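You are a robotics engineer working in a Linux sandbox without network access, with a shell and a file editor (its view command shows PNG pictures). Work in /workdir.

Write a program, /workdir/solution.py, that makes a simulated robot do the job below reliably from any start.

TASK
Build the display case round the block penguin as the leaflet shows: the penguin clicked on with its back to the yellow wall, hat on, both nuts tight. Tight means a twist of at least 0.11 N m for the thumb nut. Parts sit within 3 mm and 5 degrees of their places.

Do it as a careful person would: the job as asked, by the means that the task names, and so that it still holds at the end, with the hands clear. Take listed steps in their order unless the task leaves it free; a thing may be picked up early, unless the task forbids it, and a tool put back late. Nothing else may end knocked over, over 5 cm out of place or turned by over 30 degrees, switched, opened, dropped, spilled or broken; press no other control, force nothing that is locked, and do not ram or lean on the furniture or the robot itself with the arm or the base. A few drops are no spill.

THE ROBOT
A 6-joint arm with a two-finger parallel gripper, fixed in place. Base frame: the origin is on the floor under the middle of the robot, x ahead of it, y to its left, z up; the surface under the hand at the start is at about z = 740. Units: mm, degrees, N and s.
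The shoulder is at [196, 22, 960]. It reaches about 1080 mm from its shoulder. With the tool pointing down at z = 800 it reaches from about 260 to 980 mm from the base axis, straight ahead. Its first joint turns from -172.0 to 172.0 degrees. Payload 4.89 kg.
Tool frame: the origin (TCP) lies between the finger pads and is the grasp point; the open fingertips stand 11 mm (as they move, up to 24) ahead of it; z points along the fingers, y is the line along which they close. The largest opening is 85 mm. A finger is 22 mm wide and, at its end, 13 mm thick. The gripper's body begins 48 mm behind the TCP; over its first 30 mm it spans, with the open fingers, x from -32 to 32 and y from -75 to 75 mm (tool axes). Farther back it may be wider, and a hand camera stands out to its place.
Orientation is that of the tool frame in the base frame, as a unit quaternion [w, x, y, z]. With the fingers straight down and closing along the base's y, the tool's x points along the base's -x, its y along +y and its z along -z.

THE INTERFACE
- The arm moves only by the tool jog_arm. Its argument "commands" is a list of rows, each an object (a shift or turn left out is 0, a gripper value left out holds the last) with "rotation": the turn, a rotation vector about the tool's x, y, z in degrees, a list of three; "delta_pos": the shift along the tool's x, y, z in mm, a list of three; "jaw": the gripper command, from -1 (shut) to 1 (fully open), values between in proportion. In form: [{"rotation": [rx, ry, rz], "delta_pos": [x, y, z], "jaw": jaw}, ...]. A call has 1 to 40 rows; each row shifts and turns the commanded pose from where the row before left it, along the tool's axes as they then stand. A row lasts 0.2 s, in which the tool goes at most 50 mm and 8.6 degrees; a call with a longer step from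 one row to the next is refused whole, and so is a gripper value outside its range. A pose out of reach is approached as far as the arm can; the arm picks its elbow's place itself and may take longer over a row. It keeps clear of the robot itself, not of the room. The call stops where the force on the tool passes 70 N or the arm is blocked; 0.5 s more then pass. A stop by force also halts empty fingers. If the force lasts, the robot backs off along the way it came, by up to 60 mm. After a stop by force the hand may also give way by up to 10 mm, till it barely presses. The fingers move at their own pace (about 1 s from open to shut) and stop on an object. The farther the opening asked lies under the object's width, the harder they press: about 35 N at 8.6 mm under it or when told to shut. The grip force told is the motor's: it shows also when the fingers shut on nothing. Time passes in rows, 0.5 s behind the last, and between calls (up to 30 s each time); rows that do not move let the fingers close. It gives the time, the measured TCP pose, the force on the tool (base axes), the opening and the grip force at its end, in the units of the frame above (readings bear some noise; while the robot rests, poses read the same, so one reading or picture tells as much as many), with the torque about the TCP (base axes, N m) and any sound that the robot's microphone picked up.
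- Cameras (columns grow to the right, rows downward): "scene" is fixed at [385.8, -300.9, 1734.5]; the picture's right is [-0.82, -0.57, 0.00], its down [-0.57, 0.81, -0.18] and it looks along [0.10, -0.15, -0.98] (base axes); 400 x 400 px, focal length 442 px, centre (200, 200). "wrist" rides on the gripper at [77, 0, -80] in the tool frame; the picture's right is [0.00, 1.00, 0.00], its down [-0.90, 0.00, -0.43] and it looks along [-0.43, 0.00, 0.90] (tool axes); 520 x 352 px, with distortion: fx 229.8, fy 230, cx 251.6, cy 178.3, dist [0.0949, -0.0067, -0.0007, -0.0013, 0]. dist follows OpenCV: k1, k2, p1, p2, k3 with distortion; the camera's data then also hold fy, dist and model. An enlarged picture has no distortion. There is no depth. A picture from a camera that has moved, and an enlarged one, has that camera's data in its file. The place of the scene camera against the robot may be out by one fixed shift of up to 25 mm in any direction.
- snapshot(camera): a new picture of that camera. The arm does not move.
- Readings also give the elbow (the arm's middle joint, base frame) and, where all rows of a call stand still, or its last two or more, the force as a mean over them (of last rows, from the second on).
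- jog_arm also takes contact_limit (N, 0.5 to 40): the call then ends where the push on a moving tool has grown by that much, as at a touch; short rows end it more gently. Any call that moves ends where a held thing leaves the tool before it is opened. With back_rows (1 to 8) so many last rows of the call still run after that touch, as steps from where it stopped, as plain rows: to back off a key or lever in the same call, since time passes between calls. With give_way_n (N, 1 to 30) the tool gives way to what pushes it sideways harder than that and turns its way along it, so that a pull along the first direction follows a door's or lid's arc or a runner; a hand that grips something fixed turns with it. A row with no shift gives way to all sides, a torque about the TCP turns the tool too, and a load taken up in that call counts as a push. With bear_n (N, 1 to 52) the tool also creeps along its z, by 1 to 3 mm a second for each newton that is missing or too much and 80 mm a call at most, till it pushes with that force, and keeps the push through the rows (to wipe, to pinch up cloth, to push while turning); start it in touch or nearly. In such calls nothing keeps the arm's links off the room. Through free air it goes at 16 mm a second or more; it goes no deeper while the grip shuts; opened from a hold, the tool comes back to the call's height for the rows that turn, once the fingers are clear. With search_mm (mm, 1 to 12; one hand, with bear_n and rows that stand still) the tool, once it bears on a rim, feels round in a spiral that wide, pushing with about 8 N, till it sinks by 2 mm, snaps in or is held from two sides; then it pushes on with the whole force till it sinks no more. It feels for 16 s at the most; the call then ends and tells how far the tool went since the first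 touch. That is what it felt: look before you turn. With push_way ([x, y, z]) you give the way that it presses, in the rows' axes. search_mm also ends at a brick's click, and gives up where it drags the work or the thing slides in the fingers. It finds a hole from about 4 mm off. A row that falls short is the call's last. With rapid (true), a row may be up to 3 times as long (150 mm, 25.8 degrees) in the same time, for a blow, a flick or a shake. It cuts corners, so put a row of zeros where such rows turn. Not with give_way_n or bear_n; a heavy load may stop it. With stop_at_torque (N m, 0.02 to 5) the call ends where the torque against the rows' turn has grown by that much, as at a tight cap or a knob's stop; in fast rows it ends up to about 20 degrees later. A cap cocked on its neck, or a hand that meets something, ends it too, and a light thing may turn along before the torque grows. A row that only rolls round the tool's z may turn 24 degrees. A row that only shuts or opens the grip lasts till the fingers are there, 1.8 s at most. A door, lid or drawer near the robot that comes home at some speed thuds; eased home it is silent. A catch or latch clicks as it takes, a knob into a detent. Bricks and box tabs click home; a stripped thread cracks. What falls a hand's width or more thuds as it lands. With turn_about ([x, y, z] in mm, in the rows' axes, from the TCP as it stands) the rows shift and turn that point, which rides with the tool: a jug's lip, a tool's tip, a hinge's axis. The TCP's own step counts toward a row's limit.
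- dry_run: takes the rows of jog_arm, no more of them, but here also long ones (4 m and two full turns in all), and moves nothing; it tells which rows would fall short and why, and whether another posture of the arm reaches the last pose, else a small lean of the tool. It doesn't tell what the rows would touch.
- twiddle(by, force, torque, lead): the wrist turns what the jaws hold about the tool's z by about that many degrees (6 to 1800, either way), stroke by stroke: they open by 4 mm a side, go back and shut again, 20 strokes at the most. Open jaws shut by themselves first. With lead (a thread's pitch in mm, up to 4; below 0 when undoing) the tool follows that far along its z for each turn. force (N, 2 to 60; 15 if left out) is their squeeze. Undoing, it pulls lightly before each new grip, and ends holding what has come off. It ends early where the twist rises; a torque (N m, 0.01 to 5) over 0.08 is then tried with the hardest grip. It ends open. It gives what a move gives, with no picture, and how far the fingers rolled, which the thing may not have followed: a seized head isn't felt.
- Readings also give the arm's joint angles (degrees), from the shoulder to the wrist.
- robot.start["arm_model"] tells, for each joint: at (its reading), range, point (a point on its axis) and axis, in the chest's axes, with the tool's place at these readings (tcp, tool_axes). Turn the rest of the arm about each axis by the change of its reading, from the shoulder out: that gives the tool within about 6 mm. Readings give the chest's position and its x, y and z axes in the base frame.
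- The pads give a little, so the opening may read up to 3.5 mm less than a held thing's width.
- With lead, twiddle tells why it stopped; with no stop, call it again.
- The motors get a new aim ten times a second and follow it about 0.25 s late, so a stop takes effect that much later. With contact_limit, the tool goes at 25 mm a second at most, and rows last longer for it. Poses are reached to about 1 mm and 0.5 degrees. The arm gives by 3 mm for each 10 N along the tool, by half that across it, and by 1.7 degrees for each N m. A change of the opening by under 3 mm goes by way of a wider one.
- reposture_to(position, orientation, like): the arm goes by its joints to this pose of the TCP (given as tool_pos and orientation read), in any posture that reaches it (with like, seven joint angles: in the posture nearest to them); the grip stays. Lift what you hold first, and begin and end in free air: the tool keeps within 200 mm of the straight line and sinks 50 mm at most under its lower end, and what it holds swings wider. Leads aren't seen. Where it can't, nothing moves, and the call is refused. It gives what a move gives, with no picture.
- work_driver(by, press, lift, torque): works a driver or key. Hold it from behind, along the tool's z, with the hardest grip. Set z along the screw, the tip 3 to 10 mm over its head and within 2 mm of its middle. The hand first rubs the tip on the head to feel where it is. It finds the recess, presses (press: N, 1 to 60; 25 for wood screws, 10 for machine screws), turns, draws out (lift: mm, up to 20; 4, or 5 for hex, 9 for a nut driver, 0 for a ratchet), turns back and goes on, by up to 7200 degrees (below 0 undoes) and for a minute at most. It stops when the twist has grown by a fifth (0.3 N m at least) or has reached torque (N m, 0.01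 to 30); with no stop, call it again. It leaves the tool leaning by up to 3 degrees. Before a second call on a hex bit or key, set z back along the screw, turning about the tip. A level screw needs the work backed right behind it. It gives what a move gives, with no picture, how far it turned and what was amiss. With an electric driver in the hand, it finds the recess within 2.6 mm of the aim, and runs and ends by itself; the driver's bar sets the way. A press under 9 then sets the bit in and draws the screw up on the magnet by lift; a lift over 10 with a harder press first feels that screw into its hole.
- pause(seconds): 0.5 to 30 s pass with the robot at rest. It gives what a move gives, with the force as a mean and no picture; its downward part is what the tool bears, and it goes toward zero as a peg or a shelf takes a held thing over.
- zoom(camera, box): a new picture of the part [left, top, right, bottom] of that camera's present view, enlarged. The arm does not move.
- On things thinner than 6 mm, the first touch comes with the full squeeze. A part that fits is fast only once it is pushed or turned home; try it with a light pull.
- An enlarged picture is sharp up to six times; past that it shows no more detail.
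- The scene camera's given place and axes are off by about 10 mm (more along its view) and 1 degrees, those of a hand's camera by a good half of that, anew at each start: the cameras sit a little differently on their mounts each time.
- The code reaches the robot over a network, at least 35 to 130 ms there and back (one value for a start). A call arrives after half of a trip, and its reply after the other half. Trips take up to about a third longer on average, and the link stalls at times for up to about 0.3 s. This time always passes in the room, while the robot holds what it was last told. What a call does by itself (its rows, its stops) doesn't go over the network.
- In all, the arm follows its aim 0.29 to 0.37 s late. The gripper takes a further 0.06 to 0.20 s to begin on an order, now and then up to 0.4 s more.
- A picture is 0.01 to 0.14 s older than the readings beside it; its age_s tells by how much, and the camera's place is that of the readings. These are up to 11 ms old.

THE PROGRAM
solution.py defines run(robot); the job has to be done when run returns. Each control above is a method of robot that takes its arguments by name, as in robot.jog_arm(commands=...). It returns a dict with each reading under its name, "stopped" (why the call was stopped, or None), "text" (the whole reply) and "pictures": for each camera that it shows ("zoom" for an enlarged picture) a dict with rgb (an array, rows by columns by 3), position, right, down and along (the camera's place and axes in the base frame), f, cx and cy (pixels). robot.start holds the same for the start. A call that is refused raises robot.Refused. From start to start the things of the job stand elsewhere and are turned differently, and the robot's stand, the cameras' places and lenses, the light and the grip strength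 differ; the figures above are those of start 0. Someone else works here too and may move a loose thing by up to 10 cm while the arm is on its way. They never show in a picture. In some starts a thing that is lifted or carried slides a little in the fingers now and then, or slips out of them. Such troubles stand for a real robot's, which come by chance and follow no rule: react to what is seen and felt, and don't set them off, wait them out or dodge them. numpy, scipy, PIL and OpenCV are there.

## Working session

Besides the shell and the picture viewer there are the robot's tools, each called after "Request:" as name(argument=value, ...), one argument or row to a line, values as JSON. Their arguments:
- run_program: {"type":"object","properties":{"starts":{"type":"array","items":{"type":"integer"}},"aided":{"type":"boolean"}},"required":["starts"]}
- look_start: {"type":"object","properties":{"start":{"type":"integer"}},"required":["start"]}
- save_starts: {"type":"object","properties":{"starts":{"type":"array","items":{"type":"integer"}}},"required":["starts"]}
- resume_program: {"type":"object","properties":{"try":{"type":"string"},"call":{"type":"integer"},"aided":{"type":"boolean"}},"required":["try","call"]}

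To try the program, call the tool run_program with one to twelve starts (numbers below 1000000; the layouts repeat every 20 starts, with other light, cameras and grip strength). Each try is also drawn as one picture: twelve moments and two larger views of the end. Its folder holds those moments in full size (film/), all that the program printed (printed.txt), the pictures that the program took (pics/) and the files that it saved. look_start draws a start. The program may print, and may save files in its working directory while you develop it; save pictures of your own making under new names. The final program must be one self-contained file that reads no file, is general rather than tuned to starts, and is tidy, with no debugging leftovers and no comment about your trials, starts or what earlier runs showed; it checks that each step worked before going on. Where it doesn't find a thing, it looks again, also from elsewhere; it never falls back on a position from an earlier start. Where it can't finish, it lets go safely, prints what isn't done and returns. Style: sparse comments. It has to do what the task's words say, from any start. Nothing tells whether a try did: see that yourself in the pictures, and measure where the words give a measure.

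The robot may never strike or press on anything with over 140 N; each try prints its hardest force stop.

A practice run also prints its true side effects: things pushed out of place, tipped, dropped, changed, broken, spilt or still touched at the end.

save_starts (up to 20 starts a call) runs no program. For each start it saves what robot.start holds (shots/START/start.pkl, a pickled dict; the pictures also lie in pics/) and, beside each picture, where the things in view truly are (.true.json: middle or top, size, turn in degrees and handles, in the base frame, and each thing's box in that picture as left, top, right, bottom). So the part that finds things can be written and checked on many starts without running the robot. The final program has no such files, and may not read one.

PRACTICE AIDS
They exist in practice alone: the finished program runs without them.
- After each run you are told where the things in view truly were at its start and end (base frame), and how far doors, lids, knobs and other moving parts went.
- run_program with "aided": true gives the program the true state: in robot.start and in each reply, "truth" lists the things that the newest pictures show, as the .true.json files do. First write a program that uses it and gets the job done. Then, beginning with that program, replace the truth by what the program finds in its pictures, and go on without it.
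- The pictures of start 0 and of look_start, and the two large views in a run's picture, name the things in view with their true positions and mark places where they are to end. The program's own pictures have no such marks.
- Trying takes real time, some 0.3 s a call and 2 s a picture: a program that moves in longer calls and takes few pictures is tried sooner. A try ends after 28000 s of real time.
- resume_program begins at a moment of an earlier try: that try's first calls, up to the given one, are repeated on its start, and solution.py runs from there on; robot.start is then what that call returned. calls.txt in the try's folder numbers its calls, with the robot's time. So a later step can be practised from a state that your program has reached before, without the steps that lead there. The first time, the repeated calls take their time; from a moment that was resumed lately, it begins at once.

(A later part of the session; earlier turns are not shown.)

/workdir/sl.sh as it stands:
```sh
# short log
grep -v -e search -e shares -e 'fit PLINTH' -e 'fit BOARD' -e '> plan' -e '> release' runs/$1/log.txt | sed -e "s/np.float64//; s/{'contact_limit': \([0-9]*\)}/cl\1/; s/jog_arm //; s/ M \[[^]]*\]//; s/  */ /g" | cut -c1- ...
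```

View /workdir/v/m.png

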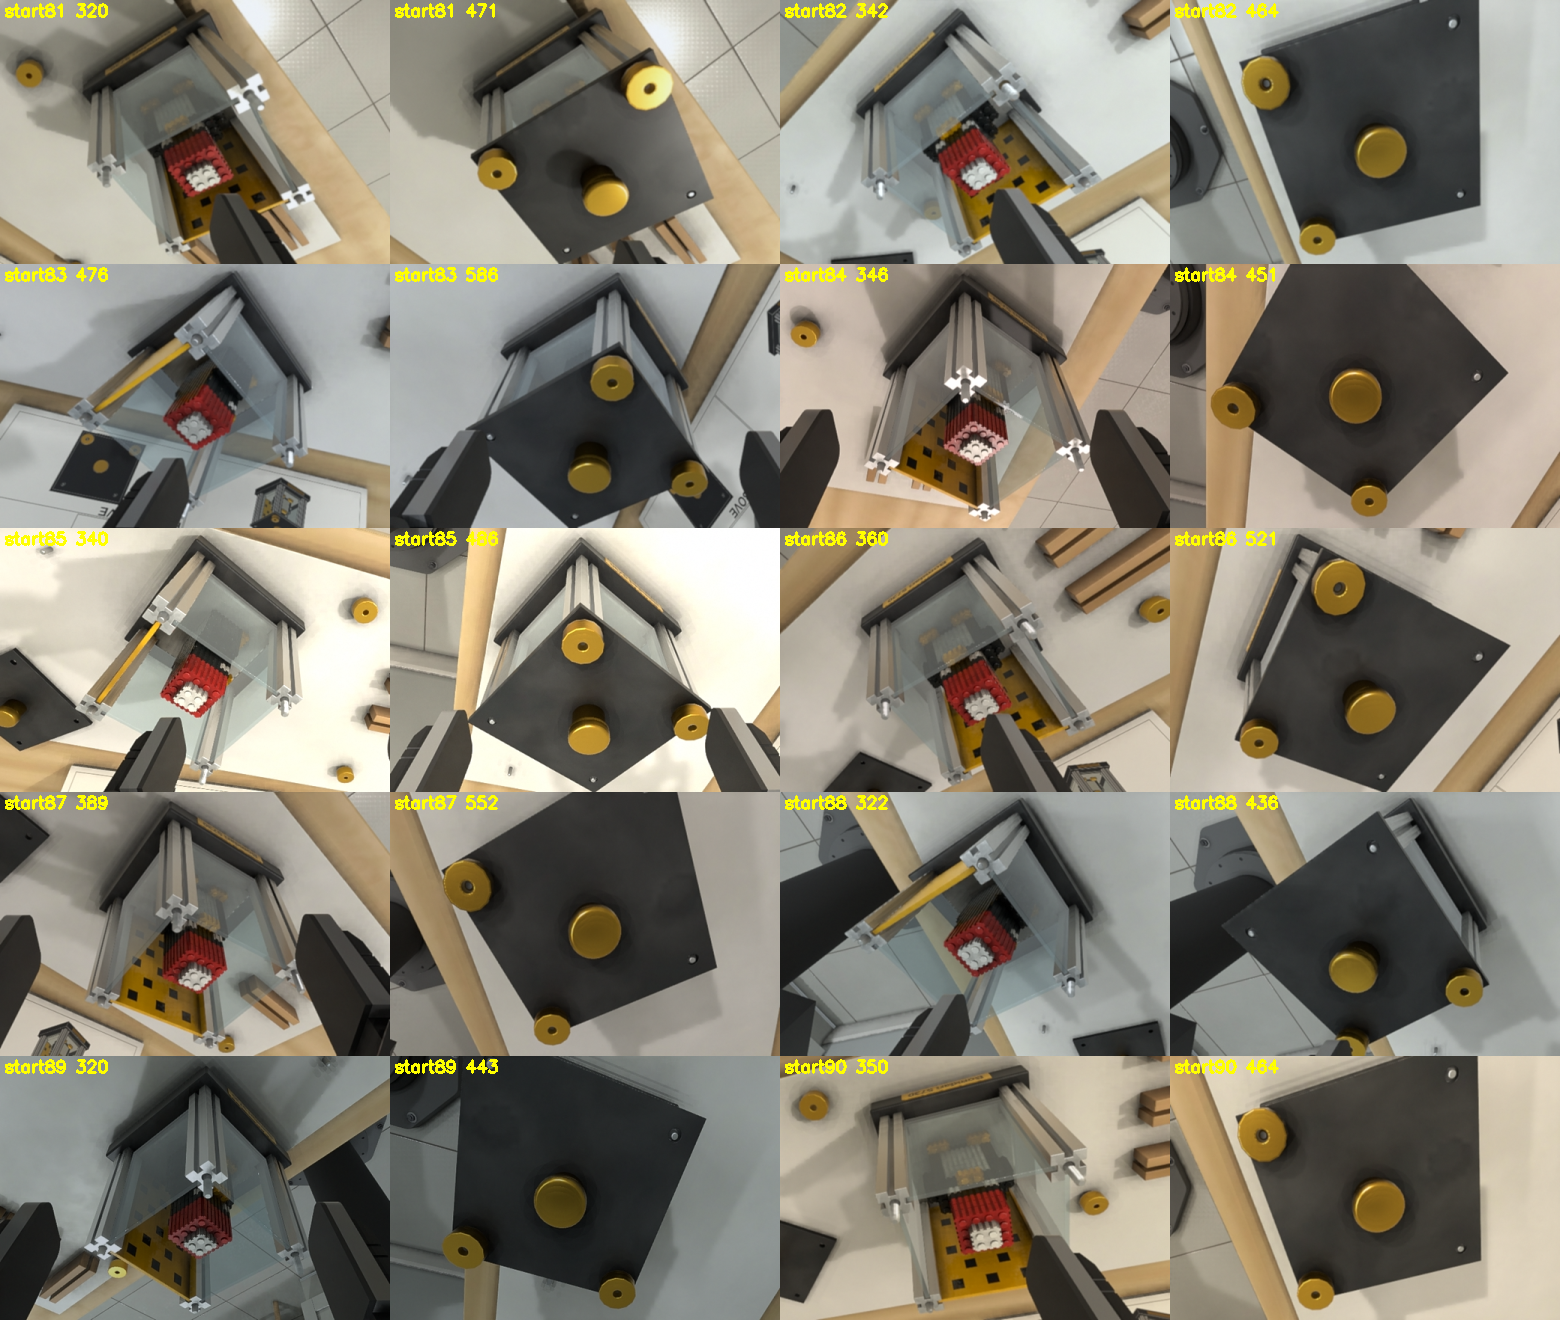

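```bash
cd /workdir && cat src/f_bench.py
```

```text
# ---------------------------------------------------------------- keeping track of what is where

ALOFT, OPEN = 175.0, 85
SYMMETRY = {PLINTH: 360, PENGUIN: 360, HAT: 90, POST: 90, PANE: 180, LID: 90, NUT: 15}
FALLS = {PLINTH: [], HAT: [(90, 0), (180, 0), (150, 0)],
         PENGUIN: [(0, 90), (0, -90), (180, 0)] + [(s * tilt, 0) for s in (-1, 1) for tilt in (65, 90, 115)],
         POST: [(90, 0), (70, 0), (45, 0), (20, 0)], PANE: [(0, 90)] + [(tilt, 0) for tilt in range(15, 91, 15)],
         LID: [(25, 0), (-25, 0), (0, 25), (0, -25), (160, 0)], NUT: [(90, 0), (180, 0)]}
SEARCH_ORDER = [LID, PLINTH, HAT, PENGUIN, NUT, POST, PANE]
FAINT, LEAST_SHARE = (POST, PANE), {POST: 0.72, PANE: 0.72, PENGUIN: 0.57, HAT: 0.4}


def attitudes(model, fallen):
    """The ways the model may stand, and with fallen also lie or lean."""
    return ([rot([0, 0, yaw]) for yaw in range(0, SYMMETRY[model], 15)]
            + [rot([0, 0, yaw]) @ rot([*tilt, 0]) for tilt in FALLS[model] * fallen for yaw in range(0, 360, 15)])


def level_pivot(model, T):
    """The model's middle with the base's axes, in the model's frame."""
    return inv(T) @ shift(*apply(T, model.centre))


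def distance(model, T, U):
    return np.linalg.norm((T - U) @ [*model.centre, 1])


class Part:
    def __init__(self, name, model, seat=None, entry=0.0):
        """seat is its place on the plinth, entry the height above that at which it engages."""
        self.name, self.model, self.seat, self.entry = name, model, seat, entry
        self.T = self.near = self.doubted = None
        self.placed = self.fallen = False

    def lose(self, near=None):
        self.T, self.near, self.fallen = None, apply(self.T, self.model.centre) if near is None else near, True


class Bench:
    def __init__(self, robot):
        self.robot, self.arm = robot, Arm(robot)
        self.camera = Camera(robot, self.arm)
        self.plinth = Part('plinth', PLINTH)
        sides = dict(left=-CORNER, right=CORNER)
        self.parts = [
            Part('penguin', PENGUIN, shift(z=FLOOR + 1), PEG), Part('hat', HAT, shift(z=FLOOR + 1 + HEAD), PEG),
            *[Part(f'{side} post', POST, shift(x, -CORNER, BASE), ROD_TOP - BASE) for side, x in sides.items()],
            *[Part(f'{side} pane', PANE, shift(x, 0, BASE) @ turn(z=90), POST_TOP - BASE) for side, x in sides.items()],
            Part('front pane', PANE, shift(0, -CORNER, BASE), POST_TOP - BASE),
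            Part('lid', LID, shift(z=POST_TOP), ROD_TOP - POST_TOP),
            *[Part(f'{side} nut', NUT, shift(x, -CORNER, LID_TOP), ROD_TOP - LID_TOP) for side, x in sides.items()]]
        self.lid = self.parts[-3]
        self.board, self.white, self.limits, self.keep_out = None, None, {}, surroundings()
        self.held = self.hold = None

    def things(self, *without):
        return [(RACKS, self.board)] + [(p.model, p.T) for p in (self.plinth, *self.parts)
                                        if p.T is not None and p is not self.held and p not in without]

    def load(self, hand):
        return [(self.held.model, hand @ self.hold)] if self.held else []

    def blockers(self, hand, *without):
        return [t for t in self.things(*without) + self.load(hand) * (self.held not in without) if t[0] is not PANE]

    def set_pose(self, part, T):
        if part is self.plinth and part.T is not None:
            for p in self.parts:
                if p.T is not None and np.abs((inv(part.T) @ p.T)[:2, 3]).max() < 55:
                    p.T = T @ inv(part.T) @ p.T
        part.T = T

    def case(self):
        return CLOSED if self.lid.placed else PLINTH

    def stations(self, model):
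        return [self.board @ shift(*p) for p in {POST: PINS, PANE: SLOTS}.get(model, [])]

    # ------------------------------------------------------------ getting about

    def aloft(self, T, extra=0.0):
        lowest = min(apply(U, m.corners)[:, 2].min() for m, U in [(hand_model(0), T), *self.load(T)])
        T = raised(T, max(0, self.board[2, 3] + ALOFT + extra - lowest))
        for _ in range(12):
            if self.arm.stretch(T) > SPAN:
                T = shift(*-10 * unit(T[:2, 3])) @ T
        return T

    def possible(self, T, opening):
        """Whether the arm reaches the pose and keeps off the table and what stands round the board."""
        def clear(P, U):
            return (self.keep_out.depth(apply(inv(self.board) @ U, P)).min(0) > [2.3, 2.3, 5, 5, 5, 5]).all()

        hand = hand_model(opening)
        return (clear(hand.corners, T) and self.arm.reaches(T) and clear(hand.skin, T)
                and all(clear(link.corners, U) for link, U in self.arm.links(T)))

    def first_possible(self, poses):
        return itertools.islice((T for T in poses if self.possible(T, OPEN)), 1)

    def travel(self, goal, opening=None):
        arm = self.arm
        extra = 25.0 * (arm.aim[:3, 2] @ goal[:3, 2] < 0.9 and self.held is not None)
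        up, over = self.aloft(arm.aim, extra), self.aloft(goal, extra)
        if not (arm.move(up, step=20, settle=0) and arm.move(over, settle=3, opening=opening)
                and (gap(over, goal) < 0.1 or arm.move(goal, step=5, contact_limit=8))):
            raise Failed(arm.stopped)

    def view_pose(self, target, heading, pitch, distance=200.0):
        T = self.camera.pose_for(target, distance, heading, pitch)
        way = (T @ self.camera.mount)[:3, 2]
        return shift(*way * (self.aloft(T)[2, 3] - T[2, 3] + 0.2) / way[2]) @ T

    def look(self, T, points=None, margin=6.0):
        self.travel(T, None if self.held else OPEN)
        return self.camera.shoot(points, margin)

    def sight(self, hand, opening, model, T, others):
        return len(visible_edges(model, T, self.camera.preview(hand, opening), others, 'board')[0])

    def close_views(self, model, T, points, margin, part=None, count=2):
        """Pictures of the model's place from ways that differ and are little hidden."""
        opening, middle = round(self.arm.opening) if self.held else OPEN, apply(T, model.centre)
        poses = [self.view_pose(middle, heading, pitch) for heading in range(0, 360, 30) for pitch in (-14, 6)]
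        poses = [U for U in poses if self.possible(U, opening)]
        seen = np.array([self.sight(U, opening, model, T, self.blockers(U, part)) for U in poses], float)
        views = []
        while len(views) < count and poses:
            rolls = np.array([abs(self.arm.roll(U) - self.arm.roll(self.arm.aim)) for U in poses])
            views.append(self.look(poses[np.argmax(seen * (1 - rolls / 900))], points, margin))
            other = [(U @ self.camera.mount)[:3, 2] @ views[-1].pose[:3, 2] < 0.88 for U in poses]
            poses, seen = list(itertools.compress(poses, other)), seen[other]
        return views

    # ------------------------------------------------------------ finding things

    def find_board(self):
        scene, level = self.robot.start['pictures']['scene'], 748.0
        middle = scene['position'] + scene['along'] * (level - scene['position'][2]) / scene['along'][2]
        heading = np.degrees(np.arctan2(middle[1], middle[0]))
        for aside in (0, 200, -200):
            target = apply(shift(*middle) @ turn(z=heading), [40, 40 + aside, 0])
            self.arm.move(self.camera.pose_for(target, 500, heading, -4), settle=3, opening=OPEN)
            view = self.camera.shoot()
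            score, self.board = match_board(Shades(view, guess_white(view)), target)
            if score > 0.3:
                spots = view.project(apply(self.board, lattice(range(-280, 281, 20), range(-140, 141, 20))))
                self.white = np.median(sample(view.smooth, spots)[view.inside(spots)], axis=0)
                views = self.wide_views(0)
                fit = fit_edges(BOARD, self.board, views, [10, 10, 8, 0, 0, 2], 20, ground='wood')
                self.board = fit_edges(BOARD, fit.T, views, [4, 4, 4, 0, 0, 1], 8, ground='wood').T
                if fit.good(0.35):
                    return views
        raise Stuck('the work board was not found')

    def wide_views(self, attempt, xs=(-220, 0, 220)):
        heading, y = [(90, 30), (-60, -30), (-120, -30), (30, 0), (150, 0)][attempt % 5]
        views = []
        for x in xs:
            poses = [self.view_pose(apply(self.board, [x, y, 0]), yaw_of(self.board) + h, -14, 350)
                     for h in (heading, heading + 30, heading - 30, 90)]
            views += [self.look(T) for T in self.first_possible(poses)]
        return views

    def spots(self, xs, ys):
        """Points of a lattice in the board's frame, on the board or on the table beside it."""
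        P = lattice(xs, ys).reshape(-1, 3)
        P[(np.abs(P[:, :2]) > BOARD_HALF).any(1), 2] = -BOARD_THICK
        return apply(self.board, P)

    def spots_round(self, middle, reach, step, fallen):
        """Places round a point; what has fallen may also lie on other things or on top of the case."""
        x, y = apply(inv(self.board), middle)[:2]
        spots = self.spots(np.arange(x - reach, x + reach, step), np.arange(y - reach, y + reach, step))
        on_case = np.abs(apply(inv(self.plinth.T), spots)[:, :2]).max(1) < 75
        return np.vstack([spots, spots + [0, 0, FLOOR - 2], spots[on_case] + [0, 0, LID_TOP]]) if fallen else spots

    def shades(self, views, known):
        return [Shades(v, self.white, known, self.load(v.hand)) for v in views]

    def shape(self, part):
        """The part's model; for the plinth, with what is already on it."""
        on = [p for p in self.parts if p.placed and p.model is not PANE and part is self.plinth]
        solids = [Solid(apply(p.seat, s.points), s.colour) for p in on for s in p.model.solids]
        return Model(part.model.solids + solids, 1e3) if on else part.model

    def ways(self, part):
        """The part's attitudes; the closed case, alike from all sides, is taken to have turned little."""
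        closed = part is self.plinth and self.lid.placed
        return [R for R in attitudes(part.model, part.fallen) if not closed or R[:, 0] @ part.T[:3, 0] > 0.8]

    def survey(self, views, missing=None, not_at=()):
        """Searches the pictures for every loose part that is not where it was."""
        loose = [p for p in (self.plinth, *self.parts) if not p.placed and p is not self.held]
        loose.sort(key=lambda p: SEARCH_ORDER.index(p.model))
        known, lost = [(p.model, p.T) for p in self.parts if p.placed and p.model is PANE], []
        for part in loose:
            model, trusted = self.shape(part), part.model in (PLINTH, *FAINT)
            if part.T is not None and part is not missing and (
                    trusted or likeness(model, part.T[None], self.shades(views, known))[0] > 0.6):
                known.append((model, part.T))
            else:
                lost.append((part, model))
        for part, model in lost:
            step, side = model.radius / 4.5, 620 if part.fallen else 335
            spots = self.spots(np.arange(-side, side, step), np.arange(-200, 260 if part.fallen else 176, step))
            for T in not_at if part is missing else ():
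                spots = spots[np.linalg.norm((spots - apply(T, model.centre))[:, :2], axis=1) > model.radius]
            found = search(model, self.ways(part), spots, self.shades(views, known), 8)
            if found and found[0][0] > 0.3:
                self.set_pose(part, found[0][1])
                known.append((model, part.T))

    def above_ground(self, model, T):
        """The height of the model's lowest point over the board or the table under it."""
        P = apply(inv(self.board) @ T, model.corners)
        return (P[:, 2] + BOARD_THICK * (np.abs(P[:, :2]) > BOARD_HALF - 3).any(1)).min()

    def rest(self, model, T, slack=1.0):
        """The pose laid flat on the board or the table if it is nearly so, else None."""
        up = T[:3, np.abs(T[2, :3]).argmax()]
        middle, lean = shift(*apply(T, model.centre)), np.degrees(np.cross(up * np.sign(up[2]), [0, 0, 1]))
        T = middle @ turn(*lean) @ inv(middle) @ T
        height = self.above_ground(model, T)
        propped = np.degrees(BOARD_THICK / 2 / model.half[np.abs(T[2, :3]) < 0.5].max())
        flat = np.linalg.norm(lean) < slack * max(0.55 * propped, 2.2) and abs(height) < slack * 2.5
        return raised(T, -height) if flat else None

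    def variants(self, model, T):
        """Starting poses for an edge fit, from a rough pose of a fallen part."""
        poses = [T]
        if model is POST:
            level = np.degrees(np.arctan2(T[2, 1], T[2, 0]))
            poses = [T @ turn(z=level + roll) for roll in (0, 30, 60)]
        flats = [self.rest(model, U, 7) for U in poses[:1 if tilt_of(T) > 45 else 3]]
        if model is NUT:  # its colour tells nothing of how it lies
            flats += [shift(*apply(T, [0, 0, 9])) @ U @ shift(z=-9)
                      for U in (np.eye(4), turn(x=180), frame(R=T[:3, :3]) @ turn(x=180))]
        return poses + [U for U in flats if U is not None]

    def measure(self, part, starts, views, rough=False):
        """The best edge fit from any of these poses."""
        model, others, fits = part.model, self.blockers(views[0].hand, part, self.held), []
        racked = model is PANE and not part.fallen
        for T in starts:
            pivot = level_pivot(model, T)
            if rough:
                T = fit_edges(model, T, views, [6, 6, 4, 5, 5, 5], 12, pivot, others).T
            fit = fit_edges(model, T, views, [3, 3, 0.3 if racked else 2, 3, 3, 4], 5, pivot, others)
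            fits.append(fit_edges(model, fit.T, views, [1, 1, 0.3 if racked else 1, 2, 2, 2], 2, pivot, others))
        fit = max(fits, key=Fit.merit)
        flat = self.rest(model, fit.T)
        if flat is not None and not (model is PANE and tilt_of(flat) < 45):
            fit = fit_edges(model, flat, views, [1, 1, 0.3, 0, 0, 2], 2, level_pivot(model, flat), others)
        return fit

    def convincing(self, part, fit):
        """Whether the fit is good, not sunk in the ground, and not another part of the same kind."""
        apart = [distance(m, T, fit.T) > 9 for m, T in self.things(part) if m is part.model]
        sunk = part.fallen and self.above_ground(part.model, fit.T) < -2 - part.model.radius / 30
        return fit.good(LEAST_SHARE.get(part.model, 0.5)) and all(apart) and not sunk

    def best_of(self, part, found, views):
        """The best edge fit from a search's finds, and from poses scattered round the best of these."""
        def rank(fit):
            return self.convincing(part, fit), fit.merit() * fit.share

        fits, rng = [], np.random.default_rng(0)
        for _, T in found:
            fits.append(self.measure(part, self.variants(part.model, T), views, True))
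            if fits[-1].good(0.9, 100) and part.model in FAINT:
                break
        best = max(fits, key=rank, default=None)
        for _ in range(10):
            if best and best.good(0.33) and not best.good(LEAST_SHARE.get(part.model, 0.5) + 0.15):
                pivot, jolt = level_pivot(part.model, best.T), rng.normal(size=3) * part.model.radius / 12
                T = best.T @ pivot @ frame(jolt, rot(rng.normal(size=3) * 7)) @ inv(pivot)
                best = max(best, self.measure(part, [T], views, True), key=rank)
        return best

    def examine(self, part, just_seen=False):
        """Looks closely where the part is thought to be; True if it is there."""
        views = self.close_views(part.model, part.T, apply(part.T, part.model.corners), 22, part)
        if not views:
            return False
        fit = self.measure(part, [part.T], views)
        confirmed = just_seen and fit.good(0.55) and distance(part.model, fit.T, part.T) < 3
        if not fit.good(0.8) or part.model is PENGUIN:
            shades = self.shades(views, self.things(part, *(self.parts if part is self.plinth else [])))
            spots = self.spots_round(apply(part.T, part.model.centre), 29, 3.5, part.fallen)
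            found = search(self.shape(part), self.ways(part), spots, shades, 5, 8)
            if part.fallen:
                fit = self.best_of(part, [(0, fit.T)] + found[:3], views)
            else:
                fit = self.measure(part, [fit.T] + [T for _, T in found], views)
        if self.convincing(part, fit):
            self.set_pose(part, fit.T)
        return self.convincing(part, fit) or confirmed

    def hunt(self, part, middle):
        """Searches round a point for the part, however it may lie."""
        model, T, part.fallen = part.model, shift(*middle[:2], self.board[2, 3]), True
        views = self.close_views(PATCH, T, apply(T, box(110, 110, (0, 60)).points), 0, part, 3)
        if not views:
            return False
        spots = self.spots_round(middle, 130, max(model.radius / 7, 4), True)
        found = search(model, self.ways(part), spots, self.shades(views, self.things(part)), 6, 12)
        fit = self.best_of(part, [f for f in found[:4] if f[0] > 0.25], views)
        part.T = fit.T if fit and fit.good(0.6 if model in FAINT else 0.35) else None
        return part.T is not None and self.examine(part, self.convincing(part, fit))

    def track_plinth(self, views):
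        """Follows the plinth as it is nudged."""
        plinth = self.plinth
        others = self.blockers(views[0].hand, plinth, *[self.lid] * self.lid.placed)
        fit = fit_edges(self.case(), plinth.T, views, [0.7, 0.7, 0, 0, 0, 0.5], 1.5, others=others)
        if not fit.good(0.7, 30):
            wider = fit_edges(self.case(), plinth.T, views, [2, 2, 0, 0, 0, 1.5], 5, others=others)
            fit = wider if wider.merit() > 1.25 * fit.merit() else fit
        if fit.good(0.5, 30):
            self.set_pose(plinth, fit.T)
        elif fit.count > 30 * fit.share or not fit.count:
            raise Moved('the plinth has moved')

    def locate(self, part):
        """Finds the part where it was, else round there, else anywhere on and by the board."""
        if part.T is not None:
            if self.examine(part):
                return
            part.near = apply(part.T, part.model.centre)
        if part.near is not None and (part.fallen or part.model in FAINT) and self.hunt(part, part.near):
            return
        not_at = []
        for attempt in range(0 if part.model in FAINT else 3):
            side = 440 if part.fallen else 220
            self.survey(self.wide_views(attempt, range(-side, side + 1, 220)), part, not_at)
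            if part.T is not None and self.examine(part):
                return
            not_at += [part.T] * (part.T is not None)
            part.fallen |= attempt > 0 and part is not self.plinth
        tiles = list(self.spots(np.linspace(-280, 280, 5), (-90, 90))) * (part is not self.plinth)
        if part.near is not None:
            tiles.sort(key=lambda p: np.linalg.norm(p - part.near))
        if not any(self.hunt(part, middle) for middle in tiles):
            raise Stuck(f'the {part.name} was not found')

    def find_leaflet(self):
        """Finds the leaflet's foot as the line where the table's wood ends."""
        view = self.look(self.view_pose(apply(self.board, [0, 205, 0]), yaw_of(self.board) + 90, 5, 350))
        s = Shades(view, self.white)
        wood, shown = s.maps[SHADES['wood']].ravel(), s.open[SHADES['wood']].ravel()
        foot, slope, x = np.meshgrid(np.arange(185, 260, 1.5), np.arange(-0.25, 0.25, 0.01), np.arange(-300, 301, 10))
        P = np.stack([x, foot + slope * x, 0 * x - BOARD_THICK], -1)
        before, beyond = (s.pixels(apply(inv(view.pose) @ self.board @ shift(y=y), P)) for y in (-3, 3))
        score = (wood[before] * (shown - wood)[beyond]).sum(2, keepdims=True)
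        best = np.unravel_index(score.argmax(), score.shape)
        if score.max() > 18:
            self.limits['leaflet'] = foot[best] - 4, slope[best]

    def find_clutter(self, part):
        """Finds how far the table is bare beside the board, abreast of the part."""
        middle = apply(inv(self.board) @ part.T, part.model.centre)[1]
        xs, ys = np.arange(STRIP, 520, 5), np.clip(middle + np.arange(-110, 111, 5), -150, 150)
        spots = self.spots(xs, ys)
        bare = part.model.depth(apply(inv(part.T), spots)).min(1) < 14
        poses = (self.view_pose(spots.mean(0), yaw_of(self.board) + h, -20, 300) for h in (0, 45, -45, 90, -90))
        for T in self.first_possible(poses):
            s = Shades(self.look(T), self.white)
            bare |= s.maps[SHADES['wood']].ravel()[s.pixels(apply(inv(s.view.pose), spots))] > 0.3
        cluttered = (~bare).reshape(len(ys), -1).sum(0) > 1
        self.limits['bare'] = max(STRIP, xs[cluttered].min(initial=xs[-1]) - 5), middle

    def look_round(self, part):
        """Brings the other loose parts up to date, and what is next to this one closely."""
        T = part.T
        x, y, _ = apply(inv(self.board) @ T, part.model.centre)
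        if y > 30:
            self.find_leaflet()
        if x > 250:
            self.find_clutter(part)
        self.keep_out = surroundings(**self.limits)
        self.survey(self.wide_views(0))
        part.T = T
        for other in self.parts:
            if other is not part and not other.placed and other.T is not None and gap(other.T, T) < 110:
                self.examine(other)

    def swap(self, part):
        """Makes the next loose part of the same kind stand for this one; taking that may free this one too."""
        alike = [p for p in self.parts if p.model is part.model and not p.placed]
        states = [(p.T, p.near, p.fallen) for p in alike]
        for p, state in zip(alike, states[1:] + states[:1]):
            p.T, p.near, p.fallen = state

    def calibrate(self, wide):
        """Corrects the camera's mount from pictures of the plinth taken in many attitudes."""
        plinth, views, board_pixel = self.plinth, [], wide[0].project(self.board[:3, 3])
        middle = apply(plinth.T, [0, 0, 55])
        outward = np.degrees(np.arctan2(middle[1], middle[0]))
        for heading, pitch, aside in ((0, 22, 0), (0, -26, 0), (-80, -22, 90), (-80, 12, -70), (-150, -5, 0),
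                                      (80, -22, -90), (100, 12, 50)):
            poses = [self.aloft(self.view_pose(middle, outward + heading + h, pitch) @ shift(y=aside))
                     for h in (0, 25, -25, 50, -50)]
            views += [self.look(T, apply(plinth.T, PLINTH.corners), 18) for T in self.first_possible(poses)]
        others = self.blockers(None, plinth)
        fits = [(fit_edges(PLINTH, plinth.T, [v], [8, 8, 8, 0, 0, 3], 18, others=others), v) for v in views]
        fits = [(fit.T, v) for fit, v in fits if fit.good(0.6, 200)]
        if len(fits) < 4:
            return False
        # each picture shows the plinth displaced by the mount's error, turned as the camera is
        A = np.vstack([np.c_[np.eye(3), -v.pose[:3, :3]] for _, v in fits] + [0.1 * np.eye(6)[3:]])
        x = np.linalg.lstsq(A, np.concatenate([T[:3, 3] for T, _ in fits] + [np.zeros(3)]), rcond=None)[0]
        self.camera.error, T = shift(*x[3:]), frame(x[:3], fits[0][0][:3, :3])
        for reach in (6, 1.5):
            fit = fit_edges(PLINTH, T, [v for _, v in fits], [6, 6, 8, 0, 0, 3], reach, others=others, calibrate=True)
            T = fit.T
        if not fit.good(0.65, 500):
            self.camera.error = np.eye(4)
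            return False
        plinth.T, self.board[:3, 3] = T, wide[0].on_plane(board_pixel, T[2, 3])
        for reach in (15, 4):
            self.board = fit_edges(BOARD, self.board, wide, [6, 6, 0, 0, 0, 1], reach, ground='wood').T
        return True

    def reset_parts(self):
        stations = {model: iter(self.stations(model)) for model in SYMMETRY}
        for part in self.parts:
            part.T = next(stations[part.model], None)

    def take_stock(self):
        views, not_at = self.find_board(), []
        for attempt in range(1, 5):
            self.reset_parts()
            self.survey(views, self.plinth, not_at[1:])
            if self.plinth.T is not None and self.calibrate(views):
                self.reset_parts()
                return self.survey(views)
            not_at += [self.plinth.T] * (self.plinth.T is not None)
            views = self.wide_views(attempt)
        raise Stuck('the plinth was not found')
```

```bash
cd /workdir && cat src/e_arm.py && cat src/b_models.py
```

```text
# ---------------------------------------------------------------- the arm and its camera

DOWN = frame(R=np.diag([-1.0, 1.0, -1.0]))
WRIST_BACK, WRIST_RANGE, SPAN = 242.0, 168.0, 797.0


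class Failed(Exception):
    pass


class Stuck(Exception):
    """Trying again would not help."""


class Moved(Failed):
    """The plinth is not where it was."""


def facing(p, heading, pitch=0.0):
    """The hand pointing down with its camera looking along heading; pitch raises the view."""
    return shift(*p) @ turn(z=heading) @ DOWN @ turn(y=-pitch)


def raised(T, dz):
    return shift(z=dz) @ T


def lean_of(T):
    return np.degrees(np.arccos(np.clip(-T[2, 2], -1, 1)))


def jaw_for(opening):
    return float(np.clip(opening / 42.5 - 1, -1, 1))


class Arm:
    def __init__(self, robot):
        self.robot = robot
        self.read(robot.start)
        self.aim = self.at.copy()
        model = robot.start['arm_model']
        self.pivot = np.array(model['point'][0][:2])
        self.side = (np.array(model['tcp'][:2]) - self.pivot) @ model['axis'][1][:2]
        self.shoulder_height = robot.start['chest position'][2]

    def read(self, reply):
        w, x, y, z = reply['orientation']
        self.at = frame(reply['tool_pos'], Rotation.from_quat([x, y, z, w]).as_matrix())
        self.opening, self.stopped = reply['grip_width'], reply['stopped']
        self.force, self.squeeze = np.array(reply.get('mean force', reply['force'])), reply['grip_force']
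        self.heard = str(reply.get('heard') or '')
        return reply

    def azimuth(self, p, way):
        """The first joint's angle for the hand at p, pointing that way."""
        x, y = (p - WRIST_BACK * way)[:2] - self.pivot
        return np.arctan2(y, x) - np.arcsin(np.clip(self.side / np.hypot(x, y), -1, 1))

    def unrolled(self, p, way):
        """The hand at p, pointing that way, with the last joint at zero."""
        angle = self.azimuth(p, way)
        axis = np.array([-np.sin(angle), np.cos(angle), 0])
        along = unit(axis - way * (axis @ way))
        return frame(p, np.c_[np.cross(along, way), along, way])

    def links(self, T):
        """The wrist and the forearm's end, with their poses."""
        U, angle = self.unrolled(T[:3, 3], T[:3, 2]), self.azimuth(T[:3, 3], T[:3, 2])
        return [(WRIST, U), (FOREARM, shift(*apply(U, [100, 0, -WRIST_BACK])) @ turn(z=np.degrees(angle)))]

    def roll(self, T):
        return yaw_of(inv(self.unrolled(T[:3, 3], T[:3, 2])) @ T)

    def stretch(self, T):
        """How far the arm's upper two links have to span."""
        wrist = apply(self.unrolled(T[:3, 3], T[:3, 2]), [100, 0, -WRIST_BACK])
        out = np.sqrt(max(((wrist[:2] - self.pivot) ** 2).sum() - self.side ** 2, 0))
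        return np.hypot(out, wrist[2] - self.shoulder_height)

    def reaches(self, T):
        return abs(self.roll(T)) < WRIST_RANGE and 200 < self.stretch(T) < SPAN

    def rows(self, start, goal, step):
        """Rows along a straight line, on which the last joint keeps within its range."""
        ends = np.array([[*T[:3, 3], *T[:3, 2], self.roll(T)] for T in (start, goal)])
        for count in itertools.count(int(max(gap(start, goal) / step, np.ptp(ends[:, 6]) / 12)) + 1):
            poses = [self.unrolled(s[:3], unit(s[3:6])) @ turn(z=s[6]) for s in np.linspace(*ends, count + 1)]
            steps = [inv(a) @ b for a, b in zip(poses, poses[1:])]
            if max(np.linalg.norm(rotvec(D)) for D in steps) < 8.4:
                return [dict(delta_pos=D[:3, 3].tolist(), rotation=rotvec(D).tolist()) for D in steps]

    def move(self, *poses, step=40.0, settle=1, opening=None, **options):
        """Goes through the poses; False if the arm was stopped on the way."""
        rows = [row for a, b in zip((self.aim, *poses), poses) for row in self.rows(a, b, step)]
        rows += [{}] * settle
        if opening is not None:
            rows[0]['jaw'] = jaw_for(opening)
        heard = ''
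        for i in range(0, len(rows), 40):
            self.read(self.robot.jog_arm(commands=rows[i:i + 40], **options))
            heard += self.heard
            if self.stopped:
                break
        self.heard = heard
        self.aim = self.at.copy() if self.stopped or 'bear_n' in options else poses[-1].copy()
        return not self.stopped

    def grip(self, opening):
        self.read(self.robot.jog_arm(commands=[dict(jaw=jaw_for(opening)), {}, {}]))


class Camera:
    """The wrist camera: on_hand is its stated mount, error what calibration adds to that."""

    def __init__(self, robot, arm):
        self.robot, self.arm = robot, arm
        self.lens = robot.start['pictures']['wrist']
        self.on_hand, self.readings = inv(arm.at) @ stated_pose(self.lens), 1
        self.error, self.blank = np.eye(4), View(self.lens, self, arm.opening)

    @property
    def mount(self):
        return self.on_hand @ self.error

    def pose_for(self, target, distance, heading, pitch=0.0):
        """The hand's pose that puts the target on the camera's axis."""
        T = facing((0, 0, 0), heading, pitch)
        return shift(*(target - apply(T @ self.mount, [0, 0, distance]))) @ T

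    def preview(self, hand, opening):
        view = copy.copy(self.blank)
        view.stated, view.opening = hand @ self.on_hand, opening
        return view

    def shoot(self, points=None, margin=6.0):
        """An enlarged picture that takes in these points, or the whole view."""
        lens, arm = self.lens, self.arm
        size = np.array(lens['rgb'].shape[1::-1], float)
        low, high = 0 * size, size
        if points is not None:
            X = apply(inv(arm.at @ self.mount), points)
            X[:, 2] = np.maximum(X[:, 2], 20)
            xy = X[:, :2] / X[:, 2:]
            r2 = np.minimum((xy ** 2).sum(1, keepdims=True), 2)
            uv = xy * (1 + lens['dist'][0] * r2 + lens['dist'][1] * r2 ** 2) * lens['f'] + [lens['cx'], lens['cy']]
            pad = margin * lens['f'] / X[:, 2:]
            low, high = np.clip((uv - pad).min(0), 0, size), np.clip((uv + pad).max(0), 0, size)
        half = size / 2 * np.clip(((high - low) / size).max(), 1 / 6, 0.96)
        middle = np.clip((low + high) / 2, half, size - half)
        reply = self.robot.zoom(camera='wrist', box=[int(round(v)) for v in (*(middle - half), *(middle + half))])
        view = View(reply['pictures']['zoom'], self, arm.opening)
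        if self.readings < 12:
            self.readings += 1
            D = inv(view.hand) @ arm.at
            self.on_hand = frame(-D[:3, 3] / self.readings, rot(-rotvec(D) / self.readings)) @ self.on_hand
        arm.aim = view.hand  # a picture tells the hand's pose more finely than the arm's readings do
        return view


# ---------------------------------------------------------------- the parts

RGB = dict(dark=(45, 45, 48), floor=(150, 150, 148), metal=(150, 152, 160), peg=(125, 127, 135), gold=(175, 135, 30),
           red=(150, 35, 35), white=(200, 200, 200), board=(175, 175, 175), wood=(165, 120, 80), pane=(150, 165, 175),
           hole=(25, 22, 20))


@functools.cache
def colour_step(front, behind):
    if not behind:
        return np.zeros(3)
    a, b = np.array(RGB[front], float), np.array(RGB[behind], float)
    d = a - b
    tint = d - d.mean()
    if np.linalg.norm(tint) > 45 and min(a.max(), b.max()) > 100:
        return unit(tint)
    return unit(d) if np.linalg.norm(d) > 110 else np.zeros(3)


def post_solids(x=0.0, y=0.0, z=0.0):
    return [box((x + a * 2.13, x + a * 8.9), (y + b * 2.13, y + b * 8.9), (z, z + 100), 'metal', creases=True)
            for a in (-1, 1) for b in (-1, 1)] + [
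        box((x - 5.42, x + 5.42), (y - 5.42, y + 5.42), (z, z + 99.99), 'metal', creases=True)]


def rod(x, y, top):
    return lathe(x, y, [(2.4, BASE), (2.4, top - 1.5), (1.4, top)], 'metal', 12, creases=True)


# The plinth's origin is the middle of its underside; the yellow wall is on its +y side.
CORNER, BASE, FLOOR, POST_TOP, ROD_TOP = 46.0, 20.0, 24.0, 120.0, 135.4
HEAD, PEG, LID_THICK, LID_TOP = 66.0, 9.5, 5.0, 125.0
PLINTH = Model([box(61.7, 61.7, (0, BASE), 'dark', 0.6), box(44, 36.6, (BASE, FLOOR), 'floor'),
                box(36.6, 44, (BASE, FLOOR - 0.01), 'floor'),
                box(7.75, 7.75, (FLOOR, FLOOR + PEG), 'peg', 1.3, creases=True),
                box(40, (CORNER - 1.5, CORNER + 1.5), (BASE, 119), 'gold')]
               + [s for x in (-CORNER, CORNER)
                  for s in (*post_solids(x, CORNER, BASE), rod(x, CORNER, 126), rod(x, -CORNER, ROD_TOP))], 2.5)
PENGUIN = Model([box(24.6, 16.5, (0, 42.6), 'dark'), box(16.5, 16.5, (41, HEAD + 0.5), 'dark'),
                 box(7.75, 7.75, (HEAD + 0.5, 75.8), 'peg', 1.3), box(8.6, (-24.1, -16.5), (47.5, 53.6), 'gold'),
                 box(15.5, (-16.6, -16.5), (6, 40), 'white', edges=False)]
                + [s for a in (-1, 1) for s in (box((a * 7.3, a * 24.6), (-24.1, -16.5), (0, 5.5), 'gold'),
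                                                box((a * 24, a * 32.6), 8, (18, 37.2), 'dark'))], 1.5)
HAT = Model([box(16.5, 16.5, (0, 18), 'red'), box(8.6, 8.6, (18, 24), 'white')], 1.0)
POST = Model(post_solids(), 1.5)
PANE = Model([box(40, 1.5, (0, 99), 'pane', creases=True)], 0.3)
LID = Model([box(58, 58, (0, LID_THICK), 'dark'), lathe(0, 0, [(12.9, LID_THICK), (12.9, 25)], 'dark', edges=False),
             lathe(0, 0, [(13, 25), (13, 26), (12, 27)], 'gold')])
CLOSED = Model(PLINTH.solids + [Solid(s.points + [0, 0, POST_TOP], s.colour) for s in LID.solids], 2.5)
NUT = Model([lathe(0, 0, [(11.2, 4), (11.2, 14)], 'gold', 32),
             lathe(0, 0, [(5.6, 0), (5.6, 4)], 'gold', creases=True),
             lathe(0, 0, [(2.6, -0.05), (2.6, 14.05)], 'hole', creases=True)], 1.0)

# The work board's origin is the middle of its top; +y points away from the robot, to the leaflet.
BOARD_THICK, BOARD_HALF, RACK_HEIGHT, STRIP = 8.0, np.array([300.0, 155.0]), 20.0, 345.0
SLOTS, PINS = [(-200, 0), (-200, -55), (-200, -110)], [(190, -100), (260, -100)]
RACKS = Model([box((x - 44.8, x + 44.8), (y + s * 2.4, y + s * 11.8), (0, RACK_HEIGHT), 'wood')
               for x, y in SLOTS for s in (-1, 1)]
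              + [lathe(x, y, [(2.4, 0), (2.4, RACK_HEIGHT)], 'metal', 6, edges=False) for x, y in PINS], 3.0)
BOARD = Model([box(*BOARD_HALF, (-BOARD_THICK, 0), 'board')] + RACKS.solids, 6.0)
PATCH = Model([box(60, 60, (0, 18), 'metal', creases=True)], 6.0)


def surroundings(leaflet=(0.0, 0.0), bare=(STRIP, 0.0)):
    """The table, the board, the leaning leaflet and the cluttered strip beside the board.

    leaflet is the place and the slope of its foot; the strip is bare up to bare's x round its y.
    """
    (foot, slope), (edge, middle) = leaflet, bare
    corners = [(x, max(180, foot + slope * x) + y, z) for x in range(-340, 351, 30)
               for y, z in ((0, -BOARD_THICK), (135, 262), (270, 262), (270, -BOARD_THICK))]
    strip = [Solid([(edge + x, y, z) for x, z in ((4, -BOARD_THICK), (4, 30), (40, 45), (300, 45), (300, -BOARD_THICK))
                    for y in (-600, 600)], None)]
    strip += [box((STRIP, 700), (middle + s * 110, s * 600), (-BOARD_THICK, 45)) for s in (-1, 1)]
    return Model([box(2000, 2000, (-100, -BOARD_THICK)), box(*BOARD_HALF, (-BOARD_THICK, 0)), Solid(corners, None)]
                 + strip, 1e3)


def tip_reach(opening):
    """How far the fingertips stand ahead of the TCP."""
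    return np.sqrt(57.0 ** 2 - (opening / 2 - 5.2) ** 2) - 32.3


@functools.cache
def hand_model(opening, with_camera=True):
    y, z = opening / 2, tip_reach(opening)
    solids = [box(32, 45, (-85, -48)), box(39, 42, (-260, -78))]
    if with_camera:
        solids += [box((62, 102), 18, (-112, -80)), box((30, 70), 5, (-112, -98)), box((-54, 0), 21, (-140, -81.5))]
    for s in (-1, 1):
        solids += [box(11, (s * y, s * (y + 7.5)), (z - 38, z)),
                   Solid([(a, s * (y + b), z - c) for a in (-11, 11)
                          for b, c in ((7, 4), (13.5, 4), (33, 45), (7, 45))], None),
                   box(14, (s * (y + 10), s * (y + 33)), (z - 58, z - 39)),
                   box(13.5, (s * 60, s * 75), (-95, -33), bevel=3),
                   Solid([(a, s * (b + c), d) for a in (-19.5, 19.5) for c in (-6, 6)
                          for b, d in ((y + 7.5, z - 38), (y + 7.5, z - 46), (12.7, -78))], None)]
    return Model(solids, step=1e3)


WRIST = Model([box((-48, 160), 55, (-300, -190))], 1e3)
FOREARM = Model([Solid([(x, y, z + rise) for x, rise in ((46, 0), (-46, 0), (-200, 46))
                        for y in (-190, -50) for z in (-46, 46)], None)], 1e3)


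def clearance(model, T, things, enough=12.0):
    """A lower bound of the distance between the model and the things."""
    for other, U in things:
        for a, b, M in ((model, other, inv(T) @ U), (other, model, inv(U) @ T)):
            if enough < 0 or (np.abs(apply(M, b.centre) - a.centre) > a.half + b.radius + enough).any():
                break
            P = apply(M, b.skin)
            P = P[(np.abs(P - a.centre) < a.half + enough).all(1)]
            if not len(P):
                break
            enough = min(enough, a.depth(P).min())
    return enough
```

```bash
cd /workdir && cat t18.py && cat dbg.py && sh sl.sh 044_start77 150 | tail -30 && ls runs/044_start77/pics | tail -5
```

```text
_travel = Job.travel
def travel(self, goal, opening=None):
    arm, part = self.arm, self.held
    if part is None or part not in self.to_drop: return _travel(self, goal, opening)
    self.to_drop.remove(part)
    for _ in range(200):
        side = self.rng.choice([-1, 1])
        T = self.board @ shift(self.rng.uniform(316, 332), self.rng.uniform(-110, -20) * side, -1) @ turn(z=90 * side + self.rng.uniform(-10, 10)) @ turn(y=35) @ turn(z=self.rng.integers(4) * 90) @ inv(self.hold)
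        if self.back:
            T = self.board @ shift(self.rng.uniform(-150, 150), self.rng.uniform(168, 176), -1) @ turn(z=90 + 90 * side + self.rng.uniform(-6, 6)) @ turn(y=35) @ turn(z=self.rng.integers(4) * 90) @ inv(self.hold)
        if self.possible(T, 40) and clearance(hand_model(40), T, self.things(part)) > 10: break
    else:
        print('no drop'); return _travel(self, goal, opening)
    _travel(self, T)
    arm.grip(self.width + 16)
    raise Failed('TEST DROP')
Job.travel = travel
_clutter = Job.find_clutter
def find_clutter(self, part):
    _clutter(self, part); print('bare', np.round(self.limits['bare']), 'part', apply(inv(self.board) @ part.T, part.model.centre).round())
Job.find_clutter = find_clutter
def _run(robot):
    job = Job(robot)
    job.take_stock()
    job.back = job.board[0, 3] > 520
    job.rng = np.random.default_rng(int(time.time() * 1000))
    job.to_drop = [job.parts[2]]
    try: job.assemble(job.parts[2]); print('placed')
    except Stuck as e:
        print('STUCK', e); job.let_go(); return


# ======== debug hooks
import pickle, time, traceback
np.set_printoptions(precision=2, suppress=True, linewidth=200)
DBG = dict(n=0, views=0, truth=None, t=0, calls=0, fits=[])
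LOG = open('log.txt', 'w')
TRUE_NAMES = dict(CLOSED='case plinth', PLINTH='case plinth', LID='case lid', PENGUIN='block penguin', HAT='red bobble hat', NUT='thumb nut', POST='corner post', PANE='acrylic pane')
def P6(T):
    return 'p=%s r=%s' % (T[:3, 3], rotvec(T))
def note(*a):
    print('[%3d %.0fs]' % (DBG['calls'], DBG['t']), *a, file=LOG, flush=True)
def _name(model):
    return ([k for k, v in globals().items() if v is model] + ['model'])[0]
def _versus(model, T, truth):
    ts = [t for t in truth or [] if t['name'] == TRUE_NAMES.get(_name(model))]
    if not ts: return ''
    C = apply(T, model.corners); c = apply(T, model.centre)
    t = min(ts, key=lambda t: np.linalg.norm(t['centre'] - c))
    return 'ERR %s low %.1f yaw %.0f tilt %s' % ((c - t['centre']).round(1), C[:, 2].min() - t['foot_top_z'][0], wrap(yaw_of(T) - t["yaw"], SYMMETRY.get(model, 360)), t['tilt'])
def _overlay(m, T, v, others, ground, text):
    im = cv2.resize(v.rgb[:, :, ::-1].astype(np.uint8), None, fx=1.5, fy=1.5, interpolation=cv2.INTER_CUBIC)
    i, o, st = visible_edges(m, T, v, others, ground)
    for u, k in zip(v.project(apply(T, m.samples[i, :3])), st.any(1)):
        cv2.circle(im, tuple(np.rint(((u + .5) * 1.5 - .5) * 8).astype(int)), 7, (0, 255, 0) if k else (255, 0, 255), -1, cv2.LINE_AA, 3)
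    cv2.putText(im, text, (3, im.shape[0] - 6), 0, 0.5, (0, 0, 255), 1)
    return im
def _report(tag, model, T0, f, views, others=(), ground='board'):
    DBG['n'] += 1; name = _name(model); D = inv(T0) @ f.T
    note('f%03d' % DBG['n'], tag, name, 'v', [v.id for v in views], '%.2f n%d' % (f.share, f.count), 'd', np.r_[D[:3, 3], rotvec(D)].round(1), 'at', f.T[:3, 3].round(1), 'yaw %.1f tilt %.1f' % (yaw_of(f.T), tilt_of(f.T)), _versus(model, f.T, views[-1].truth))
    cv2.imwrite('f%03d_%s.jpg' % (DBG['n'], name), _overlay(model, f.T, views[-1], others, ground, '%s %s %.2f %d' % (tag, name, f.share, f.count)), [1, 85])
_fit = fit_edges
def fit_edges(model, T, views, sigma, reach=3.0, pivot=np.eye(4), others=(), ground='board', **kw):
    f = _fit(model, T, views, sigma, reach, pivot, others, ground, **kw)
    if DBG.get('group') is None: _report('fit', model, T, f, views, others, ground)
    else: DBG['group'].append((f, (model, T, f, views, others, ground)))
    return f
def _grouped(cls, name):
    inner = getattr(cls, name)
    def outer(self, *a, **k):
        DBG['group'] = g = []
        try: f = inner(self, *a, **k)
        finally: DBG['group'] = None
        for x, args in g:
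            if x is f: _report(name, args[0], g[0][1][1], *args[2:])
        if name == 'check_hold': note('      shares', ' '.join('%.2f/%d' % (x.share, x.count) for x, _ in g))
        return f
    setattr(cls, name, outer)
def _traced(cls, name):
    inner = getattr(cls, name)
    def outer(self, *a, **k):
        note('>', name, *[x.name for x in a if isinstance(x, Part)]); t = time.process_time()
        try: r = inner(self, *a, **k)
        except (Failed, Stuck) as e:
            note('< FAILED', name, e); raise
        except Exception:
            note('CRASH', traceback.format_exc()); print('CRASH'); raise
        if name == 'survey':
            for p in (self.plinth, *self.parts):
                if p.T is not None and not p.placed and p.model not in (POST, PANE): note('   ', p.name, p.T[:3, 3].round(), round(yaw_of(p.T)), round(tilt_of(p.T)), _versus(p.model, p.T, sum([v.truth or [] for v in a[0]], [])))
        if name == 'calibrate': note('    camera', P6(self.camera.error), r)
        if name == 'plan' and r: note('    grasp merit %.1f open %d at %s lean %.0f' % (r.merit, r.opening, r.grip.pose[:3, 3].round(), lean_of(r.grip.pose)))
        if name == 'inspect': note('    placed', r)
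        if time.process_time() - t > 3: note('<', name, 'cpu %.1f' % (time.process_time() - t))
        pickle.dump(dict(board=self.board, white=self.white, error=self.camera.error, parts={p.name: (p.T, p.placed) for p in (self.plinth, *self.parts)}), open('s%03d.pkl' % DBG['views'], 'wb'))
        return r
    setattr(cls, name, outer)
_top = globals().get('Job', Bench)
for _n in ('measure', 'check_hold'):
    if hasattr(_top, _n): _grouped(_top, _n)
for _n in ('survey', 'calibrate', 'examine', 'hunt', 'plan', 'pick', 'insert', 'set_down', 'tighten', 'release', 'inspect', 'recover', 'drag', 'lay_down', 'look_round', 'swap', 'find_leaflet', 'loose_grip', 'square', 'find_clutter'):
    if hasattr(_top, _n): _traced(_top, _n)
_check = Job.check_hold
def check_hold(self, view, *a):
    pickle.dump(dict(model=_name(self.held.model), width=self.width, first=self.first_hold, hold=self.hold, others=[(_name(m), T) for m, T in self.blockers(view.hand, self.held)]), open('h%03d.pkl' % view.id, 'wb'))
    return _check(self, view, *a)
Job.check_hold = check_hold
_search = search
def search(model, *a, **k):
    r = _search(model, *a, **k); note('      search', _name(model), ' '.join('%.2f' % s for s, _ in r)); return r
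_shoot = Camera.shoot
def shoot(self, *a, **k):
    v = _shoot(self, *a, **k)
    DBG['views'] += 1; v.id = DBG['views']; v.truth = DBG['truth']
    pickle.dump(dict(rgb=v.rgb.astype(np.uint8), f=v.f, c=v.c, S=v.stated, opening=v.opening, on_hand=self.on_hand, error=self.error, at=self.arm.at, truth=DBG['truth']), open('v%03d.pkl' % v.id, 'wb'))
    return v
Camera.shoot = shoot
class Spy:
    def __init__(s, r):
        s.r = r; s.start = r.start; s.Refused = r.Refused; DBG['truth'] = r.start.get('truth')
    def __getattr__(s, k):
        def call(**kw):
            d = getattr(s.r, k)(**kw)
            DBG['calls'] += 1; DBG['t'] = d.get('t', DBG['t'])
            if d.get('truth'): DBG['truth'] = d['truth']
            extra = {a: b for a, b in d.items() if not a.startswith('stopped') and a not in ('stopped', 'text', 't', 'tool_pos', 'orientation', 'force', 'torque', 'grip_width', 'grip_force', 'joint angles', 'elbow', "joints allow a turn about the tool's z of", 'chest position', 'chest axes', 'truth', 'pictures', 'mean force')}
            opts = {a: b for a, b in kw.items() if a != 'commands'}
            changed = abs(d.get('grip_width', DBG.get('w', 0)) - DBG.get('w', 0)) > 1; DBG['w'] = d.get('grip_width', DBG.get('w', 0))
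            if 'tool_pos' in d and (changed or k not in ('jog_arm', 'zoom') or d['stopped'] or extra or np.linalg.norm(d['force']) > 4):
                note('   ', k, opts, '->', 'TOUCH' if 'changed by as much' in (d['stopped'] or '') else d['stopped'], d['tool_pos'], 'F', d.get('mean force', d['force']), 'M', d['torque'], 'w', d['grip_width'], d['grip_force'], extra or '')
            return d
        return call
_run = run
def run(robot):
    t, w = time.process_time(), time.time()
    try:
        _run(Spy(robot))
    except Exception:
        note(traceback.format_exc()); print("CRASH", traceback.format_exc().splitlines()[-1])
    finally:
        print('cpu %.0f wall %.0f pics %d' % (time.process_time() - t, time.time() - w, DBG['views']))
[ 86 203s] < plan cpu 11.1
[ 86 203s] > loose_grip left post
[ 86 203s] > swap left post
[ 86 203s] > recover left post
[ 86 203s] > examine left post
[ 92 233s] f021 measure POST v [27, 28] 0.95 n599 d [-0.2 0.3 -0.1 -0. -0. -0.1] at [ 276.3 -459. 745.8] yaw -133.2 tilt 0.0 ERR [-0.7 0. -2.2] low -2
[ 92 233s] > look_round left post
[ 92 233s] > find_clutter left post
[104 249s] > survey
[104 249s] plinth [ 530. -340. 746.] -113 0 ERR [-1.2 0.3 -1.4] low -2.1 yaw -0 tilt 0
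[104 249s] penguin [ 603. -430. 746.] 47 0 ERR [-0.9 0.4 -2.2] low -2.1 yaw 1 tilt 0
[104 249s] hat [ 486. -139. 745.] 19 0 ERR [-2.8 1.9 -1. ] low 5.0 yaw -4 tilt 18
[104 249s] lid [ 471. -519. 745.] 66 0 ERR [-1.7 -1.3 -2.5] low -3.0 yaw 0 tilt 0
[104 249s] left nut [ 373. -367. 743.] -2 0 ERR [-2.8 -1.4 -5.1] low -5.1 yaw -3 tilt 0
[104 249s] right nut [604. -44. 746.] -6 0 ERR [-1.5 1.4 -2.1] low -2.1 yaw 3 tilt 0
[104 249s] grasp merit 12.9 open 36 at [ 0. 0. 89.] lean 0
[104 249s] > pick left post
[106 257s] {} -> None [277.5, -458.5, 945.5] F [0.18, -0.19, 0.18] w 36.4 0.1 
[108 260s] f022 fit POST v [33] 0.99 n212 d [ 0. 0.3 -0. -0. -0. -0.1] at [ 276.5 -459.2 745.8] yaw -133.3 tilt 0.0 ERR [-0.5 -0.2 -2.2] low -2.2 yaw 
[110 266s] {} -> None [277.1, -458.3, 833.6] F [0.34, -0.12, 0.05] w 17.9 37.3 
[111 266s] f023 fit POST v [34] 0.98 n158 d [-0.6 0.1 -0. 0.2 0.1 0.2] at [ 276.4 -459. 746.1] yaw -133.1 tilt 0.2 ERR [-0.6 0.1 -1.9] low -2.0 yaw -0
[112 268s] > insert left post
[116 276s] f024 check_hold POST v [35] 0.96 n153 d [ 0. -0. -0.1 0. -0. -0. ] at [ 506.1 -279.1 910.2] yaw -23.5 tilt 0.1 ERR [-0.9 -0.2 -1.8] low -1.
[118 280s] f026 check_hold POST v [36] 0.95 n152 d [ 0. 0. -0. 0. -0. 0.] at [ 505.3 -279.4 885. ] yaw -23.0 tilt 0.1 ERR [-0.7 -0.5 -2. ] low -2.1 ya
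[122 294s] cl4 -> TOUCH [506.2, -280.0, 853.7] F [0.5, -0.7, -0.5] w 17.9 38.0 
[123 296s] {} -> None [506.2, -280.0, 853.6] F [-0.01, 0.02, 0.11] w 29.0 0.0 
[124 299s] > inspect left post
[126 302s] {} -> None [518.4, -283.2, 947.8] F [0.08, 0.29, -0.01] w 85.3 0.1 
[130 307s] f029 fit POST v [37, 38] 0.94 n532 d [ 0.2 -0.2 -0. -0.2 0. -0.1] at [ 505.8 -280. 765.8] yaw -23.1 tilt 0.2 ERR [-1.1 0.1 -2.2] low -2.2 y
[130 307s] placed True
144_zoom.png
154_zoom.json
154_zoom.png
157_zoom.json
157_zoom.png
```

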